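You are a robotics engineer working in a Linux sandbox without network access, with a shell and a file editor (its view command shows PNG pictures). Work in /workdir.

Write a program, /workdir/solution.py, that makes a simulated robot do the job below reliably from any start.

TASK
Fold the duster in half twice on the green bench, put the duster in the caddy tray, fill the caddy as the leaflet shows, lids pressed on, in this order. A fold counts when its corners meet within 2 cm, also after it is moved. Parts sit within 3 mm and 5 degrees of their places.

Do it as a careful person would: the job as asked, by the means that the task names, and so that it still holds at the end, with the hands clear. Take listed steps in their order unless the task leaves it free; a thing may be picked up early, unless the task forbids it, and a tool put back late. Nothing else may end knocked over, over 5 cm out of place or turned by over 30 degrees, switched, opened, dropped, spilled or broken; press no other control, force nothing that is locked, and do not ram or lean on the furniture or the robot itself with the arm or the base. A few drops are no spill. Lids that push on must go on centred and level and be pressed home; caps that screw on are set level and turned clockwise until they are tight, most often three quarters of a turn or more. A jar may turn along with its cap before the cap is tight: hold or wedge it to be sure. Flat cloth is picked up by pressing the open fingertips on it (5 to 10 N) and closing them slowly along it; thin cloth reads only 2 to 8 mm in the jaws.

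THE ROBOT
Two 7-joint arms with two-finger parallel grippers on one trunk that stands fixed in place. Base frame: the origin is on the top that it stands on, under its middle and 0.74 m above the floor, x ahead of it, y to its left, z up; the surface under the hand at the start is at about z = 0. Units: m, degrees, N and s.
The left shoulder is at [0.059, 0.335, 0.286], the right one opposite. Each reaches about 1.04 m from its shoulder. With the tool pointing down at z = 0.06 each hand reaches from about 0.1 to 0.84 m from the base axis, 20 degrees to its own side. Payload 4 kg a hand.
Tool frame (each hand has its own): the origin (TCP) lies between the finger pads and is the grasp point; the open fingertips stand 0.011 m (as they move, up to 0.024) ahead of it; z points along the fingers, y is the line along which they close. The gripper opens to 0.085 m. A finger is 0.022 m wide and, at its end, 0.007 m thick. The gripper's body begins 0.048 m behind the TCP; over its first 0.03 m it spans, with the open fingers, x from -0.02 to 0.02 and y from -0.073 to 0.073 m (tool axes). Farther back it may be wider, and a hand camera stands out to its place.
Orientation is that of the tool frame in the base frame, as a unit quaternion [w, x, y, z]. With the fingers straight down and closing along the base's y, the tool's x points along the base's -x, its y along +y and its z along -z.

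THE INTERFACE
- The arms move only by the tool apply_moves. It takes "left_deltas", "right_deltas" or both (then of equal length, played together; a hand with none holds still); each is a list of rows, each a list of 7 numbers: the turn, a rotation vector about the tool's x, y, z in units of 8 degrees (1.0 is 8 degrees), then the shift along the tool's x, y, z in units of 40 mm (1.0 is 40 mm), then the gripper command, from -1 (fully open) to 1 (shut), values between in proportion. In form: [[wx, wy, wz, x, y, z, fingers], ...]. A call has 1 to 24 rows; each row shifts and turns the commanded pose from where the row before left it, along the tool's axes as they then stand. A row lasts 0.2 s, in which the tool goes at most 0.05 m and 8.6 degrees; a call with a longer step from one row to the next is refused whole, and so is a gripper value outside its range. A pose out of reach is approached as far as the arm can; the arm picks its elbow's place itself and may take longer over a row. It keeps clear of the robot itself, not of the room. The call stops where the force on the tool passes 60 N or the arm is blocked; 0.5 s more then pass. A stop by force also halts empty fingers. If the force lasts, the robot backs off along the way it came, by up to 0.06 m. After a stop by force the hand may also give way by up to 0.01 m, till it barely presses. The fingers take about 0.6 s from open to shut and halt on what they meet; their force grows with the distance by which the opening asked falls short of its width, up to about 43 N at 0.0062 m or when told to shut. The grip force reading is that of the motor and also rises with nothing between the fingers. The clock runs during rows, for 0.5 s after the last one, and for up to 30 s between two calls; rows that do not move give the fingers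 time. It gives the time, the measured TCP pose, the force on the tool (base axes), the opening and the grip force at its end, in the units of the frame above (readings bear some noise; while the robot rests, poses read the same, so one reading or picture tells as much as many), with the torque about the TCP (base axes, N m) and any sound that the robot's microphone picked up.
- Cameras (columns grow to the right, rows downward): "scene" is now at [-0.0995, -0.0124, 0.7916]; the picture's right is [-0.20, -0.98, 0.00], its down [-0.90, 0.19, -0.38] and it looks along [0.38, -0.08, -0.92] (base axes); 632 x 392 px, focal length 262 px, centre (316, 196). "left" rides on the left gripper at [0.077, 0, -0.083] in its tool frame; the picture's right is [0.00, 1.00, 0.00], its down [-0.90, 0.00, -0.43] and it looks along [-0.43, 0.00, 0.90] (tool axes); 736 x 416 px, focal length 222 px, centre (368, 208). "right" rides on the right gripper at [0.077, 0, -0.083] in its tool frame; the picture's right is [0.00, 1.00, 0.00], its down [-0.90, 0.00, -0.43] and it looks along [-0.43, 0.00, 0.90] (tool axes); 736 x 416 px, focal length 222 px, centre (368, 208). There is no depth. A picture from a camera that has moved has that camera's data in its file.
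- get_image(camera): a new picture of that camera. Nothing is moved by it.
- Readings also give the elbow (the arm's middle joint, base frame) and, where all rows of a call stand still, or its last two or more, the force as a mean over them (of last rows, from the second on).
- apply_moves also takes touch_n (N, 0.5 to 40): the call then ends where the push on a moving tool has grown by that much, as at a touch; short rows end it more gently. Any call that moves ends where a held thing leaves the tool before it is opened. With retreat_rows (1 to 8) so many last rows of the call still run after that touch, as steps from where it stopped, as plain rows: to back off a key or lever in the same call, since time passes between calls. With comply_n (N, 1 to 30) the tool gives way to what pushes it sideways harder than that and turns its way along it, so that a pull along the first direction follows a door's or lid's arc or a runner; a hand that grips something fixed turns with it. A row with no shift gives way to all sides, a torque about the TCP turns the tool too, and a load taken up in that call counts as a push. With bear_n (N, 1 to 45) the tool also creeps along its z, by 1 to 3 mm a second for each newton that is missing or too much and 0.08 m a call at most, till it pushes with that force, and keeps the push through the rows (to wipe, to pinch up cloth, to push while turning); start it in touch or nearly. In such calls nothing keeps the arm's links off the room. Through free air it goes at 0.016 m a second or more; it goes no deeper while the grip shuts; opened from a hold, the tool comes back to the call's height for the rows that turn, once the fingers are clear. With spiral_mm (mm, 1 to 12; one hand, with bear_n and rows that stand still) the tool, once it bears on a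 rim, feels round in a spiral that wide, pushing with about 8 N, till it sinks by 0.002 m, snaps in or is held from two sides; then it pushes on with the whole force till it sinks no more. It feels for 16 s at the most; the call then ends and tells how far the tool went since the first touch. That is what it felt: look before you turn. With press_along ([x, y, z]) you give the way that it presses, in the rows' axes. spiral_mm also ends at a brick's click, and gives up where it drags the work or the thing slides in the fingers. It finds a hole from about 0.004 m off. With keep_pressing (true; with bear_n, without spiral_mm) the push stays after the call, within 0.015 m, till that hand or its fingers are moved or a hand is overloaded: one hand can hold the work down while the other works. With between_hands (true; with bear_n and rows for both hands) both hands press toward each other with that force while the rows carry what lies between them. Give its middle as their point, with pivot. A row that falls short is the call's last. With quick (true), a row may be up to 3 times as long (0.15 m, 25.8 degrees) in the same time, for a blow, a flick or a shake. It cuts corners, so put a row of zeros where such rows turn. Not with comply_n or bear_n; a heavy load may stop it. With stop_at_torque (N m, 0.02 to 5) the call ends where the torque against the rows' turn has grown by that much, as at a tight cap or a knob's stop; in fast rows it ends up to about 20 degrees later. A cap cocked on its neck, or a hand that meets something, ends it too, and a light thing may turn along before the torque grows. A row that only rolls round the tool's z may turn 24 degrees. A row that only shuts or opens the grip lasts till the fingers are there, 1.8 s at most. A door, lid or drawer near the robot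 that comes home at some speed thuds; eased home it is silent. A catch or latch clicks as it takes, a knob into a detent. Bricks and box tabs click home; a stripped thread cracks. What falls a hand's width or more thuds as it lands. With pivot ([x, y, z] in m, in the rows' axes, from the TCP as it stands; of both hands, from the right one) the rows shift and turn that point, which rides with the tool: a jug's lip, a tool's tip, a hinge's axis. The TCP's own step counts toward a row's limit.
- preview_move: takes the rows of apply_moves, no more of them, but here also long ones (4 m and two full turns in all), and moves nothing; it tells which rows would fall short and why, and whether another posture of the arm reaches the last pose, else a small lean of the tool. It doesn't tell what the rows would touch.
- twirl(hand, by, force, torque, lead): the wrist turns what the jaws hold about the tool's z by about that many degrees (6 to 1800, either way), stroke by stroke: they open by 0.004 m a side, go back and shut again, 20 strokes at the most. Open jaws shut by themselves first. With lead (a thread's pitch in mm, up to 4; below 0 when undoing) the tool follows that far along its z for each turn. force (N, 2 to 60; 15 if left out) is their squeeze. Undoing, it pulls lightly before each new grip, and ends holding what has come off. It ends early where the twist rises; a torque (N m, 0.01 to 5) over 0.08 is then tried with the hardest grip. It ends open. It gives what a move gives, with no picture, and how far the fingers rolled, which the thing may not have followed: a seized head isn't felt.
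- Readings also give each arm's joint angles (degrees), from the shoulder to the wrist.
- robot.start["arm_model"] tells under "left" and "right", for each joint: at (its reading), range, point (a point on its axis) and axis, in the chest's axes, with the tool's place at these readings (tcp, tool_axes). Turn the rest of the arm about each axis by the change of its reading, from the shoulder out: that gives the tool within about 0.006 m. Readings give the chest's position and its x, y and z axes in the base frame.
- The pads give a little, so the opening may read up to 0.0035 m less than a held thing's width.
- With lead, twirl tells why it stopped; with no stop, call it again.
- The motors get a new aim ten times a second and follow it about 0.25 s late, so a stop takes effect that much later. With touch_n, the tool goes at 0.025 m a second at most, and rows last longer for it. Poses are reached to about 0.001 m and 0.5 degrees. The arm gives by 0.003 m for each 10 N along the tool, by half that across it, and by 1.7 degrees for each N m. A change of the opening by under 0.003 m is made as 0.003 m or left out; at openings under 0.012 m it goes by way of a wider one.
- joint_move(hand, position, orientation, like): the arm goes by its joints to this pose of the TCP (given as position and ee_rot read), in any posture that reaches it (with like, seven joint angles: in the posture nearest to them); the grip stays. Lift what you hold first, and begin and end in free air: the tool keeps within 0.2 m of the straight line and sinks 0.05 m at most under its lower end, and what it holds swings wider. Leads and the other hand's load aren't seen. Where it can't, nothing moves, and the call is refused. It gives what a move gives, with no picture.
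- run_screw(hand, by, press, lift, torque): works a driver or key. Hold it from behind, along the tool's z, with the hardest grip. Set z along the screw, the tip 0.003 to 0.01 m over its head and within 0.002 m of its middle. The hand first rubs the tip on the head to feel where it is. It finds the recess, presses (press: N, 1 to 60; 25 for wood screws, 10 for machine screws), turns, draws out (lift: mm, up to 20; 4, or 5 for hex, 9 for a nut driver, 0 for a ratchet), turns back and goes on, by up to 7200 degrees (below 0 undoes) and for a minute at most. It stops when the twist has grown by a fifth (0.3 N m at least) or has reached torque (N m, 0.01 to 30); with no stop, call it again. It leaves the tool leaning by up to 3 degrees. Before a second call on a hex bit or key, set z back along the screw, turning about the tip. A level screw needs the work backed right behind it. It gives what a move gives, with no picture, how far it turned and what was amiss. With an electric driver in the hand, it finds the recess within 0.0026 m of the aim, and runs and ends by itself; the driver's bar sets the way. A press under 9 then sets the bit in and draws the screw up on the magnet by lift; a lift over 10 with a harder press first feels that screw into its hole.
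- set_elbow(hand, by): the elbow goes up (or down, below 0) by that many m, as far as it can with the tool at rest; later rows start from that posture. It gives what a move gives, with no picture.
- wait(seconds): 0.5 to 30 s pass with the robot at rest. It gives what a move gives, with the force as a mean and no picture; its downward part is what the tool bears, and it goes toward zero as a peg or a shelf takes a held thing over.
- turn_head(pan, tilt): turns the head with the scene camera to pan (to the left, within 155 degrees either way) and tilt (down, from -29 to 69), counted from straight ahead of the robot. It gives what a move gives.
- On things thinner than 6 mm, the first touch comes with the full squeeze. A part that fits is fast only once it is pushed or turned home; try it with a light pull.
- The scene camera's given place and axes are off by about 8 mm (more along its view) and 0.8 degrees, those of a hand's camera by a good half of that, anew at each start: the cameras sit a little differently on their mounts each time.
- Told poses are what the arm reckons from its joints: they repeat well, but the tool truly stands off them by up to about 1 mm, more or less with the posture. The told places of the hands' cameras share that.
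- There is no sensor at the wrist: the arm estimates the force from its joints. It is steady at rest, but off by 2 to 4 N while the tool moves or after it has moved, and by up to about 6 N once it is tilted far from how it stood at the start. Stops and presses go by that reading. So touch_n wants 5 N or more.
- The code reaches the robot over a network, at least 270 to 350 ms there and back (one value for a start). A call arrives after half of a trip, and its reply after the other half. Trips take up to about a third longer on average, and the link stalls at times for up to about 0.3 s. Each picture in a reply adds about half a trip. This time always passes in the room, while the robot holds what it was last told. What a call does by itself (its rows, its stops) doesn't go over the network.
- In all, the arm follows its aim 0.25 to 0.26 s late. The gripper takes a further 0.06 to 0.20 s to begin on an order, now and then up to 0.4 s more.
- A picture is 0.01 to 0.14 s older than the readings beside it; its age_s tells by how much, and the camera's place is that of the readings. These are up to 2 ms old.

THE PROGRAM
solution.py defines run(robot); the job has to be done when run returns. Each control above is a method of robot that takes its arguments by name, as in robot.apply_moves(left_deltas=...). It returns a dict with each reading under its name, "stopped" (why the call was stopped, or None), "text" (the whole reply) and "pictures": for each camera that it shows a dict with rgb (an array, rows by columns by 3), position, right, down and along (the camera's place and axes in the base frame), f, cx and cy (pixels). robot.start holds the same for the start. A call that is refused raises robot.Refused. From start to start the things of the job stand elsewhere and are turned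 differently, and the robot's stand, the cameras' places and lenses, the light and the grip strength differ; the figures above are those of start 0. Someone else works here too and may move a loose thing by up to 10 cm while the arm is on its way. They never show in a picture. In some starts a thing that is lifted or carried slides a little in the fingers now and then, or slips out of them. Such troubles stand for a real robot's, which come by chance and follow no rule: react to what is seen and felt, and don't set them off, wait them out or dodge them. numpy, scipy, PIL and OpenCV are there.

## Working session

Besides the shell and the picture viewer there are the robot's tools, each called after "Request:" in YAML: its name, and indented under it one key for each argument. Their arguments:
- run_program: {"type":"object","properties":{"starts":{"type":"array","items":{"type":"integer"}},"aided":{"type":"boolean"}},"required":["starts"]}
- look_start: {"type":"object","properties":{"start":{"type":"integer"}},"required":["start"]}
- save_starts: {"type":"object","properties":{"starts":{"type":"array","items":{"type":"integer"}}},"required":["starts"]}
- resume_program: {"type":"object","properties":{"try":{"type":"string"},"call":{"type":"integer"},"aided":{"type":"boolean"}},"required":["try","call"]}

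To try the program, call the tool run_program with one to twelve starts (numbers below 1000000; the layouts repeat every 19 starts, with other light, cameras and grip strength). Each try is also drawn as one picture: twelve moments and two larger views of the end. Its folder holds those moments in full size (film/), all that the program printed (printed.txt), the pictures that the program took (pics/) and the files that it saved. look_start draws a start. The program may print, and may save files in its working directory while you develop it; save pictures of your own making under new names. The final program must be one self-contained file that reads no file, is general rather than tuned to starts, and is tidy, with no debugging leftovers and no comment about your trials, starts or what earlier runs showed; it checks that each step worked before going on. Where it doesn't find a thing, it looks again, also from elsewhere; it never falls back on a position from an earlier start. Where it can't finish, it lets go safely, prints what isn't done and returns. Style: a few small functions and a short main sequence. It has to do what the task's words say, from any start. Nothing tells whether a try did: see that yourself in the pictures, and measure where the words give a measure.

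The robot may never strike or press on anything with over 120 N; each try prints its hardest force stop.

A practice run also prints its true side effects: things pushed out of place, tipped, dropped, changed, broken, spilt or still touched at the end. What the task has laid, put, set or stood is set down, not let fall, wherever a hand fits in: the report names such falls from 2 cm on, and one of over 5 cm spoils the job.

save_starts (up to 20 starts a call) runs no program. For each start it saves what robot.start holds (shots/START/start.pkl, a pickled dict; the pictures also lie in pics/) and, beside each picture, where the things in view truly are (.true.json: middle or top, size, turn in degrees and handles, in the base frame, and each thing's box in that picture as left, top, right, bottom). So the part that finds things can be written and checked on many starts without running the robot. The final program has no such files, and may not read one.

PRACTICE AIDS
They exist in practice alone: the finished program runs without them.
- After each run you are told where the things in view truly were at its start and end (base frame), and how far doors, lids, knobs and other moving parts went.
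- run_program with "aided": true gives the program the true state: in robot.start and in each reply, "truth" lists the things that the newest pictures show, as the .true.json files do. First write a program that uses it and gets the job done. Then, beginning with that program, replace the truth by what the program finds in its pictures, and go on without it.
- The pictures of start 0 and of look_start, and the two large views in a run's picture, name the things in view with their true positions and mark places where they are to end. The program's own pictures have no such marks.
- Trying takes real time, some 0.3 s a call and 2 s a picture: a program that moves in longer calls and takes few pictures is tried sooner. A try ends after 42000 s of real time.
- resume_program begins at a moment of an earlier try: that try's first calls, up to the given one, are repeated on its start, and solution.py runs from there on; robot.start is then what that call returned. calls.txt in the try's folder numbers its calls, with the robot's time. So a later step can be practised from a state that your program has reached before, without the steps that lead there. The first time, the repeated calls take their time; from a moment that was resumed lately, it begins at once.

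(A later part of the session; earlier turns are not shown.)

View /workdir/v/a.png

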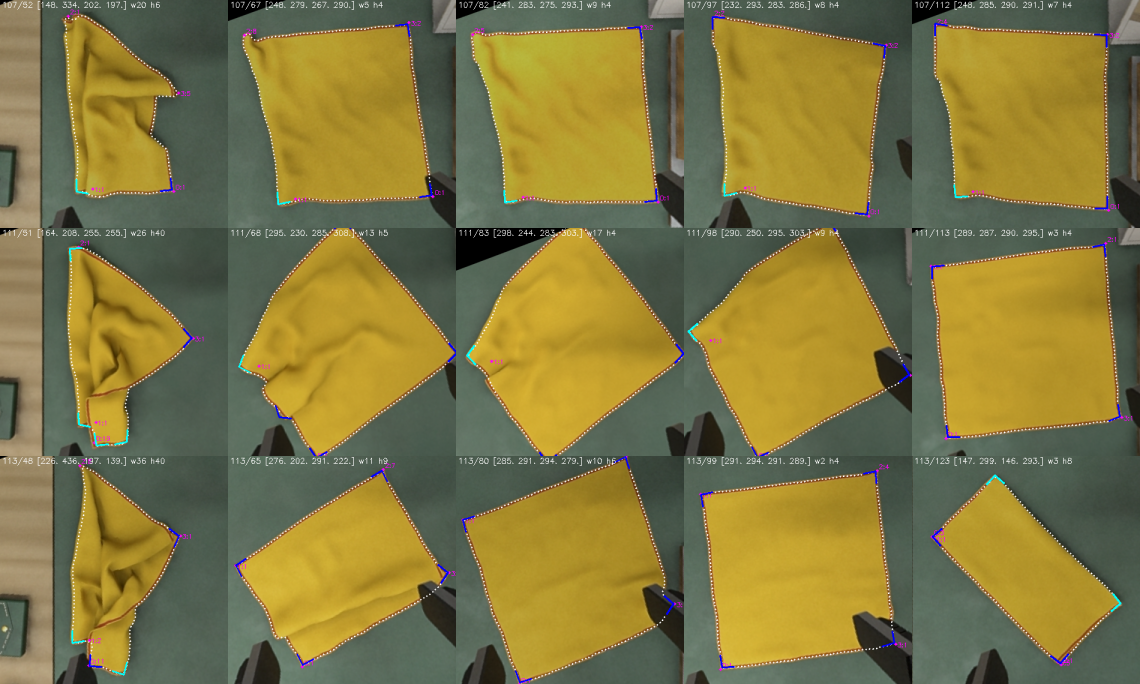

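```bash
cd /workdir && cat dev/dry.sh dev/ed.py dev/rec.py | head -70; sed -n 75,117p src/40_see.py; sed -n 60,117p src/20_arm.py; grep -n "def let_go" -A14 src/70_fill.py; cp src/85_cloth.py dev/old_85_v5.py; cp src/80_cloth_see.py dev/old_80_v5.py
```

```text
#!/bin/bash
cd /workdir; (python3 dev/t_dry.py ${1:-0 1 3 4 5 2} > /tmp/a.txt 2>&1 & python3 dev/t_dry.py ${2:-6 7 8 9 10 11} > /tmp/b.txt 2>&1; wait; cat /tmp/a.txt /tmp/b.txt | grep -vE "HERE|frame [0-9]|TRY" | cut -c1-700)
def sub(p,*pairs):
    p=p if '/' in p else [f for f in __import__('glob').glob('/workdir/src/*.py') if p in f][0]
    s=open(p).read()
    for a,b in zip(pairs[::2],pairs[1::2]):
        assert s.count(a)==1,(p,a,s.count(a)); s=s.replace(a,b)
    open(p,'w').write(s)
def swap(p,**new):
    import re
    p=[f for f in __import__('glob').glob('/workdir/src/*.py') if p in f][0]; s=open(p).read()
    for name,text in new.items():
        m=re.search(r'^def '+name+r'\(.*?(?=^def |^class |^# ---|^@|\Z)',s,re.S|re.M); s=s[:m.start()]+(text.strip('\n')+'\n\n\n' if text else '')+s[m.end():]
    open(p,'w').write(s.rstrip('\n')+'\n')
# recorded pictures of a run, as Picture objects
import sys,glob,json,pickle,cv2,numpy as np; sys.path.insert(0,'/workdir/dev')
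from off import load_src
from mont import mont
def calls(run):
    f=open(run+'/calls.pkl','rb'); out=[]
    try:
        while True: out.append(pickle.load(f))
    except (EOFError,pickle.UnpicklingError): return out
class Stub:
    def __init__(s,start): s.start=start
class Rec:
    def __init__(s,ns,run):
        s.ns=ns; s.run=run; s.calls=calls(run); st=s.calls[0][2]; st.setdefault('arm_model',pickle.load(open('/workdir/shots/0/start.pkl','rb'))['arm_model']); s.rig=ns['Rig'](Stub(st)); s.shots=[]; files=sorted(f for f in glob.glob(run+'/pics/*.png') if '/000_' not in f); files=files[len(files)-sum(c[0]=='get_image' for c in s.calls):]; k=0; state=st; s.truth={}
        for i,(n,kw,d) in enumerate(s.calls):
            if 'left_position' in d: state=d
            t=d.get('truth') or []; t=t['things'] if isinstance(t,dict) else t
            for x in t:
                if 'centre' in x: s.truth.setdefault((x['name'],tuple(x['centre'])),x)
            if n=='get_image': s.shots.append(dict(cam=kw['camera'],file=files[k],state=state,meta=d['cams'][kw['camera']],truth=t,call=i)); k+=1
    def pic(s,i):
        x=s.shots[i]; s.rig.state=x['state']; return s.ns['picture_of'](s.rig,x['cam'],dict(x['meta'],rgb=cv2.imread(x['file'])[:,:,::-1]))
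    def pics(s,cam): return [s.pic(i) for i,x in enumerate(s.shots) if x['cam']==cam]
    def true(s,name): return [t for t in s.truth.values() if t['name']==name]
def bgr(p,scale=1):
    im=np.clip(p.rgb[:,:,::-1]*170,0,255).astype(np.uint8)
    return cv2.resize(im,None,fx=scale,fy=scale,interpolation=cv2.INTER_CUBIC) if scale!=1 else im.copy()
def dots(im,px,col,scale=1,r=1):
    for u,v in (np.asarray(px).reshape(-1,2)+.5)*scale-.5:
        if -50<u<9000 and -50<v<9000: cv2.circle(im,(int(round(u*4)),int(round(v*4))),r*4,col,-1,cv2.LINE_AA if r>1 else 8,2)
def draw(ns,im,p,shape,frame,col=(255,0,255),scale=1,r=1):
    e=shape.edges(ns['apply'](np.linalg.inv(frame),p.camera[:3,3]))[0]; dots(im,p.project(ns['apply'](frame,e)),col,scale,r)
PAL={'green':(60,120,60),'grey':(170,170,170),'wood':(70,130,190),'amber':(0,140,255),'yellow':(0,255,255),'blue':(255,80,0),'cream':(230,255,255),'red':(0,0,255),'brown':(30,50,110),'black':(0,0,0),'metal':(255,200,200),'gold':(0,200,200)}
def classes(ns,p): 
    im=(np.einsum('chw,ck->hwk',p.chances,np.array([PAL.get(c,(0,0,0)) for c in ns['COLOURS']],np.float32))+(1-p.chance(*[c for c in ns['COLOURS'] if c in PAL]))[...,None]*[255,0,255]).clip(0,255).astype(np.uint8); return im
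def calibrated(ns,s,run=None,hands=('right',)):
    r=Rec(ns,run or f'runs/013_start{s}'); rig=r.rig; rig.room=ns['find_room']([r.pic(0)]); out={}
    for h in hands:
        I=[i for i,x in enumerate(r.shots) if x['cam']==h]
        if not run: I=I[:1]+I[2:] if h=='right' else I[1:4]
        P=[];T=[]
        for i in I: P.append(r.pic(i)); T.append(rig.tool(h))
        ns['calibrate'](rig,h,P,T,.02 if h=='right' else .002); out[h]=P
    return r,out
    return (cv2.dilate if by > 0 else cv2.erode)(mask.astype(np.uint8), disc) > 0


def white_of(rgb):
    """What the grey board would look like, judged by the green bench."""
    smooth = cv2.blur(rgb, (5, 5)).reshape(-1, 3) + 1
    green = smooth[(smooth[:, 1] / np.sqrt(smooth[:, 0] * smooth[:, 2]) > 1.12) & (smooth[:, 1] > 0.97 * smooth[:, 0])]
    if len(green) < 3000:
        raise Trouble("the green bench is not in view")
    return np.float32(np.median(green / green[:, 1:2], axis=0) * np.percentile(green[:, 1], 65) / (0.53, 0.63, 0.545))


def hand_hulls(opening):
    """Corner points of the convex pieces of a gripper, in its tool frame."""
    half, tip = opening / 2, fingertip(opening)
    pad = [(x, y, z) for x in (-0.012, 0.012) for y, z in
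           ((half - 0.001, tip + 0.001), (half + 0.009, tip + 0.001), (half - 0.001, tip - 0.04), (half + 0.016, tip - 0.04))]
    link = [(x, y, z) for x in (-0.02, 0.02) for y, z in
            ((half + 0.001, tip - 0.04), (half + 0.03, tip - 0.044), (half / 2 + 0.052, -0.07), (0.005, -0.07))]
    palm = list(itertools.product((-0.02, 0.038), (-0.036, 0.036), (-0.085, -0.058)))
    return [np.array(piece) * [1, side, 1] for piece in (pad, link, palm) for side in (1, -1)]


def picture_of(rig, camera, shot):
    rgb = shot["rgb"].astype(np.float32)
    if camera not in rig.white:
        rig.white[camera] = white_of(rgb)
    axes = Rotation.from_matrix(np.transpose([shot["right"], shot["down"], shot["along"]])).as_matrix()
    before, after = rig.mount.get(camera, (np.eye(4), np.eye(4)))
    picture = Picture(rgb / rig.white[camera], before @ pose(shot["position"], axes) @ after, shot["f"],
                      np.array([shot["cx"], shot["cy"]]) - 0.5, np.pad(np.ones(np.subtract(rgb.shape[:2], 4), np.uint8), 2))
    for hand in HANDS:
        for piece in hand_hulls(rig.width(hand)):
            corners = apply(rig.tool(hand), piece)
            if hand == camera or ((corners - picture.camera[:3, 3]) @ axes[:, 2]).min() > 0.01:
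                cv2.fillConvexPoly(picture.free, cv2.convexHull(picture.project(corners).clip(-9000, 9000).astype(np.int32)), 0)
    return picture


def look(rig, camera):
    return picture_of(rig, camera, rig.robot.get_image(camera=camera)["pictures"][camera])



    def slack(self, q):
        """Degrees left to the nearest joint stop or to the stretched elbow."""
        left = np.degrees(np.minimum(q - self.low, self.high - q))
        return (left - [8, 5, 8, 3, 8, 5, 8]).min(axis=-1).clip(max=np.degrees(q[..., 3]) - 18)

    def elbow_up(self, tools):
        """Shoulder, elbow and wrist for tool poses, with the elbow as high as it goes."""
        shoulder, wrist = self.points[1], apply(tools, [(0, 0, -0.31)])[:, 0]
        upper, fore = norm(self.points[[3, 5]] - self.points[[1, 3]])
        span, along = norm(wrist - shoulder)[:, None], unit(wrist - shoulder)
        ahead = (upper ** 2 - fore ** 2 + span ** 2) / (2 * span)
        aside = unit(Z - along[:, 2:] * along) * np.sqrt(np.maximum(upper ** 2 - ahead ** 2, 0))
        return np.stack([shoulder + 0 * wrist, shoulder + ahead * along + aside, wrist], axis=1)


def arm_balls(joints, tool, hand):
    """The links from shoulder over elbow to wrist, and the hand, as balls: centres per posture, and radii."""
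    ends = np.concatenate([joints, apply(tool, [(0, 0, -0.142)])], axis=1)
    share = np.linspace(0, 1, 7)[:, None]
    links = [ends[:, k, None] * (1 - share) + ends[:, k + 1, None] * share for k in range(3)]
    radii = np.r_[np.linspace(0.06, 0.072, 7), np.linspace(0.06, 0.046, 7), np.linspace(0.05, 0.045, 7), hand[:, 3]]
    return np.concatenate(links + [apply(tool, hand[:, :3])], axis=1), radii


def box_distance(points, low, high):
    outside = np.maximum(np.subtract(low, points), points - np.asarray(high))
    return norm(np.maximum(outside, 0)) + np.minimum(outside.max(axis=-1), 0)


@dataclass
class Room:
    """The furniture, which stands in a fixed way round the board, and the caddy on that board."""
    board: np.ndarray
    caddy: np.ndarray
    leaflet: tuple = (-0.33, 0.28)    # from where to where along the bench the leaflet may stand

    def distance(self, points):
        p, c = points - self.board[:3, 3], (points - self.caddy[:3, 3]) @ self.caddy[:3, :3]
        boxes = [(p, (0.028, -0.6, 0.66), (0.4, 0.49, 2)),                                                       # wall shelves
                 (p, (0.12, 0.42, 0.60), (0.4, 0.47, 2)), (p, (0.12, -0.44, 0.60), (0.4, -0.39, 2)),             # their brackets
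                 (p, (0.14, 0.77, -1), (0.4, 1.3, 0.27)), (p, (-0.2, 0.66, -1), (0.07, 0.75, 0.02)),             # the next table's things
                 (p, (-0.21, -0.283, -1), (0.11, 0.187, 0.012)), (c, (-0.098, -0.18, -1), (0.098, 0.0, 0.028)),  # board, deck
                 (c, (-0.098, -0.022, -1), (0.098, -0.016, 0.04)), (c, (-0.098, 0.174, -1), (0.098, 0.18, 0.04)),    # tray walls
                 (c, (-0.098, -0.022, -1), (-0.092, 0.18, 0.04)), (c, (0.092, -0.022, -1), (0.098, 0.18, 0.04)),
                 (p, (-1, -1, 0.3), (0.4, -0.56, 2)),                                                            # room for the elbow
                 (points, (-0.2, -0.045, -1), (0.05, 0.045, 1))]                                                 # the head's post
        leaflet = np.maximum(box_distance(p, (0.127, self.leaflet[0], -1), (0.4, self.leaflet[1], 0.27)),
                             (p - [0.127, 0, 0]) @ unit([-0.265, 0, 0.145]))
        return np.min([box_distance(*box) for box in boxes] + [leaflet, 0.377 - p[..., 0], p[..., 1] + 0.577, p[..., 2]], axis=0)


def ball_gap(centres, radii, others, other_radii):
    """Smallest gap between two sets of balls, per posture."""
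    square = (centres ** 2).sum(-1)[..., None] + (others ** 2).sum(-1)[..., None, :] - 2 * centres @ np.swapaxes(others, -1, -2)
    return (np.sqrt(np.maximum(square, 0)) - radii[:, None] - other_radii).min(axis=(-1, -2))


152:def let_go(rig, hand):
153-    """Open the fingers a little and lift the hand clear."""
154-    with suppress(Trouble):
155-        rig.jaws({hand: min(rig.width(hand) + 0.016, FULL_OPEN)}, 3)
156-    with suppress(Trouble):
157-        rig.glide({hand: [raised(rig.tool(hand), min(rig.tool(hand)[2, 3] + 0.07, 0.16))]}, 0.08)
158-
159-
160-def fit_part(rig, part):
161-    """Get a part into its place, and a lid pressed on."""
162-    rig.heard.clear()
163-    for _ in range(20):
164-        try:
165-            if part.frame is None:
166-                search(rig, part)
```

```bash
cd /workdir && python3 - <<'EOF'
import sys; sys.path.insert(0,'dev')
from ed import *
sub('80_cloth_see','''class TopView:
''','''def redness(rgb):
    """How much of the hem's colour there is; nothing for any mix of yellow and green."""
    return rgb @ np.float32([1.67, -2.4, 1.15]) / (rgb[..., 0] + 0.15)


def meeting(points, directions):
    """The points at which two lines come closest to each other."""
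    along = np.linalg.lstsq(directions.T * [1, -1], points[1] - points[0], rcond=None)[0]
    return points + along[:, None] * directions


def right_angles(picture):
    """The places at which two straight hems meet squarely, as if they lay a little above the bench."""
    hem = (redness(cv2.GaussianBlur(picture.rgb, (0, 0), 0.7)) > 0.25) & (picture.free > 0)
    for ring in cv2.findContours(hem.astype(np.uint8), cv2.RETR_LIST, cv2.CHAIN_APPROX_NONE)[0]:
        ring = picture.on_level(ring[:, 0], 0.03)
        middles, ends = (np.array([np.roll(ring, k, axis=0), np.roll(ring, -k, axis=0)]) - ring for k in (12, 24))
        spread, straight = angle_between(*ends), angle_between(middles, ends).max(axis=0) < 14
        tips = (spread == ndimage.minimum_filter1d(spread, 25, mode="wrap")) & (np.cross(*ends)[:, 2] < 0)
        for i in np.flatnonzero(tips & straight & (np.abs(spread - 90) < 25)):
            yield Corner(ring[i], unit(ends[:, i]), True)


def raised_corner(pictures):
    """A true corner of the duster that two pictures show standing clear of the bench, or None."""
    eyes = np.array([picture.camera[:3, 3] for picture in pictures])
    for a, b in itertools.product(*map(right_angles, pictures)):
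        tips = meeting(eyes, [a.point, b.point] - eyes)
        if norm(tips[0] - tips[1]) < 0.003 and 0.015 < tips[0, 2] < 0.08 and angle_between(a.sides, b.sides).max() < 30:
            return Corner(tips.mean(axis=0), unit(a.sides + b.sides), True)
    return None


class TopView:
''','''        red = rgb @ np.float32([1.67, -2.4, 1.15]) / (rgb[..., 0] + 0.15)    # nothing for any mix of yellow and green
''','','np.where(seen, red, 1)','np.where(seen, redness(rgb), 1)','np.where(seen, red, 0)','np.where(seen, redness(rgb), 0)',
'''        along = np.linalg.lstsq(sides.T * [1, -1], ends[1, 0] - ends[0, 0], rcond=None)[0]
        return Corner(ends[0, 0] + along[0] * sides[0], sides)''','''        return Corner(meeting(ends[:, 0], sides)[0], sides)''')
sub('85_cloth','''def draw_out(rig, view):
    """Draw the duster along by a corner, which pulls out what lies loose or trails under it. A heap is drawn away from the robot."""
''','''def corner_on_top(rig, view):
    """Look closely at the far side of a heap for a corner that stands free on it."""
    pictures = []
    for y in (-0.01, -0.07):
        rig.travel("left", pose(level(view.middle, 0.1) + (0.02, y, 0), downward(190)))
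        pictures.append(look(rig, "left"))
    corner = raised_corner(pictures)
    return corner if corner and corner.point[0] > view.middle[0] else None


def peel(rig, corner):
    """Take a corner off the top of the heap, without what lies under it, and draw it out."""
    tip, inward = corner.point, unit(corner.sides.sum(axis=0))
    goal = beside(rig, min(0.66, rig.room.board[0, 3] + 0.265), 0.58)
    way, yaw = unit(level(goal - tip)), bearing(inward) % 360
    path = [(tip + 0.01 * inward + 0.05 * Z, yaw), (tip + 0.01 * inward - 0.008 * Z, yaw), (tip + 0.04 * Z, yaw),
            (level(tip + 0.04 * way, 0.09), (yaw + 215) / 2), (level(tip + 0.1 * way, 0.09), 215),
            (level(goal - 0.04 * way, 0.025), 215), (level(goal, 0.01), 215)]
    above, grip, *moves = holding(rig, [{"left": (*hold, 0, 0)} for hold in path])
    off = stepped(moves[-1], 0.012 * way, 0.02 * (way + Z), 0.02 * way + 0.06 * Z)
    rig.jaws({"left": 0.04})
    rig.line_up({"left": [stance["left"] for stance in (above, grip, *moves, *off)]})
    rig.glide({"left": [grip["left"]]}, 0.04)
    rig.jaws({"left": 0}, 6)
    log('ACT P' + mm([rig.width('left') * 10]))
    cnote(rig, f'shut {mm(tip)} {yaw:.0f}', ['left'])
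    carry(rig, moves, 0.08)
    release(rig, off)
    return goal - 0.16 * way


def draw_out(rig, view):
    """Draw the duster along by a corner, which pulls out what lies loose or trails under it. A heap is drawn away from the robot."""
    with suppress(NoRoom):
        if view.heaped and view.middle[0] < 0.46 and (corner := corner_on_top(rig, view)):
            return peel(rig, corner)
''')
EOF
cat > dev/t_v4.py <<'EOF'
import sys; sys.path.insert(0,'/workdir/dev')
from views import *
for run in ('042_start392','042_start415','042_start381','042_start417','042_start383','038_start308','038_start317','036_start276'):
    r,L=opened('runs/'+run); n=int(re.findall(r'VIEW (\d+)',L)[0]); P,d=pair(r,n); C=np.array(d['own_corners']); c=C[2]
    i=[i for i,x in enumerate(r.shots) if x['cam']=='left' and x['call']>n][0]; p=r.pic(i)
    print(run,[(np.round((p.on_level(p.project(c),.03)-k.point)*1000)[:2].tolist(),[round(bearing(s)) for s in k.sides]) for k in right_angles(p)])
    cy=[t for t in r.true('care caddy')][0]['centre']; rig=r.rig; rig.room=Room(pose(level(cy)),pose(level(cy)),(-.27,.25)); rig.parts=[]
    if c[2]>.01:
        class Stop(Exception): pass
        def jaws(o,*a): rig.opening.update(o)
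        def go(h,w): print('   way',len(w[1])); raise Stop
        rig.jaws=jaws; rig.go=go
        try: peel(rig,Corner(c,np.array([heading(80),heading(165)])))
        except Stop: pass
        except NoRoom as e: print('   ',e)
        for y in (-.01,-.07): print('   look',bool(rig.way('left',[pose(level(d['centre'],.1)+(.02,y,0),downward(190))])))
EOF
python3 dev/t_v4.py
```

```text
042_start392 [([-64.0, 251.0], [-86, 177]), ([-157.0, 210.0], [-105, -176]), ([-89.0, 212.0], [0, -94]), ([1.0, -3.0], [173, 102])]
   way 1
   look True
   look True
042_start415 [([-116.0, 254.0], [-90, -176]), ([-158.0, 239.0], [-114, 132]), ([-21.0, 53.0], [141, 40]), ([-1.0, -2.0], [144, 54])]
   way 0
   look True
   look True
042_start381 [([31.0, 271.0], [-3, -110]), ([-36.0, 273.0], [-89, 174]), ([-62.0, 323.0], [0, -96]), ([0.0, -2.0], [159, 79]), ([303.0, -115.0], [104, 1])]
    the left arm has no clear way to [0.43 0.35 0.1 ]
   look True
   look True
042_start417 [([-70.0, 58.0], [151, 52]), ([3.0, -3.0], [128, 33])]
   way 0
   look True
   look True
042_start383 [([-43.0, 296.0], [-88, -170]), ([-80.0, 242.0], [1, -93]), ([-120.0, 242.0], [-108, -179])]
038_start308 [([-65.0, 283.0], [-89, 175]), ([-22.0, -100.0], [-178, 116]), ([-7.0, -131.0], [-69, 177])]
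038_start317 [([31.0, 59.0], [145, 50]), ([147.0, -199.0], [-90, 164])]
036_start276 [([-30.0, 284.0], [7, -95]), ([2.0, -1.0], [175, 95]), ([49.0, -151.0], [-17, -93]), ([142.0, -178.0], [-96, 160]), ([-19.0, -98.0], [180, 108])]
```

```bash
cd /workdir && cat > dev/t_v5.py <<'EOF'
import sys; sys.path.insert(0,'/workdir/dev')
from views import *
r,L=opened('runs/042_start381'); n=int(re.findall(r'VIEW (\d+)',L)[0]); P,d=pair(r,n); c=np.array(d['own_corners'])[2]
cy=[t for t in r.true('care caddy')][0]['centre']; rig=r.rig; rig.room=Room(pose(level(cy)),pose(level(cy)),(-.27,.25)); rig.parts=[]
class Stop(Exception): pass
def jaws(o,*a): rig.opening.update(o)
def lu(paths):
    F=paths['left']; print([mm(f[:3,2]) for f in F[:1]])
    for k in range(2,len(F)+1):
        print(k,(F[k-1][:3,3]*1000).round(),len(rig.traces('left',rough_rows(F[:k])[0])[0]),len(rig.arms['left'].postures(F[k-1])),rig.clearance('left',rig.arms['left'].postures(F[k-1])).max().round(3))
    raise Stop
mm=lambda a:(np.array(a)*1000).round()
rig.jaws=jaws; rig.line_up=lu
with suppress(Stop): peel(rig,Corner(c,np.array([heading(80),heading(165)])))
EOF
python3 dev/t_v5.py
```

```text
[array([   -1.,   -20., -1000.])]
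2 [434. 346.  41.] 43 48 0.018
3 [439. 337.  89.] 43 48 0.066
4 [475. 354. 114.] 43 47 0.091
5 [530. 378. 114.] 42 48 0.091
6 [593. 407.  49.] 42 49 0.026
7 [630. 423.  34.] 41 48 0.011
8 [640. 428.  34.] 41 47 0.001
9 [648. 431.  54.] 0 47 -0.006
10 [648. 431.  94.] 0 47 -0.006
```

```bash
cd /workdir && python3 - <<'EOF'
import sys; sys.path.insert(0,'dev')
from ed import *
sub('85_cloth','min(0.66, rig.room.board[0, 3] + 0.265)','rig.room.board[0, 3] + 0.245',
'''    corner = raised_corner(pictures)
    return corner if corner and corner.point[0] > view.middle[0] else None
''','''    return next((c for c in raised_corners(pictures) if c.point[0] > view.middle[0] and view.at(grown(view.mask, 6), c.point) > 0.5), None)
''')
sub('80_cloth_see','''def raised_corner(pictures):
    """A true corner of the duster that two pictures show standing clear of the bench, or None."""''','''def raised_corners(pictures):
    """The true corners of the duster that two pictures show standing clear of the bench."""''',
'''            return Corner(tips.mean(axis=0), unit(a.sides + b.sides), True)
    return None
''','''            yield Corner(tips.mean(axis=0), unit(a.sides + b.sides), True)
''')
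EOF
python3 dev/t_v4.py | grep -A1 381 | tail -1; sed -i 's/>30: raise/>18: raise/' dev/exp16.py; bash dev/build.sh dev/notes.py dev/exp16.py; python3 -c "print([(s,s%19) for s in range(114,171) if s%19 in (1,12,16,18,4,10,13)])"
```

```text
   way 0
DUPLICATES ['overview', 'fill_caddy', 'run']
[(115, 1), (118, 4), (124, 10), (126, 12), (127, 13), (130, 16), (132, 18), (134, 1), (137, 4), (143, 10), (145, 12), (146, 13), (149, 16), (151, 18), (153, 1), (156, 4), (162, 10), (164, 12), (165, 13), (168, 16), (170, 18)]
```

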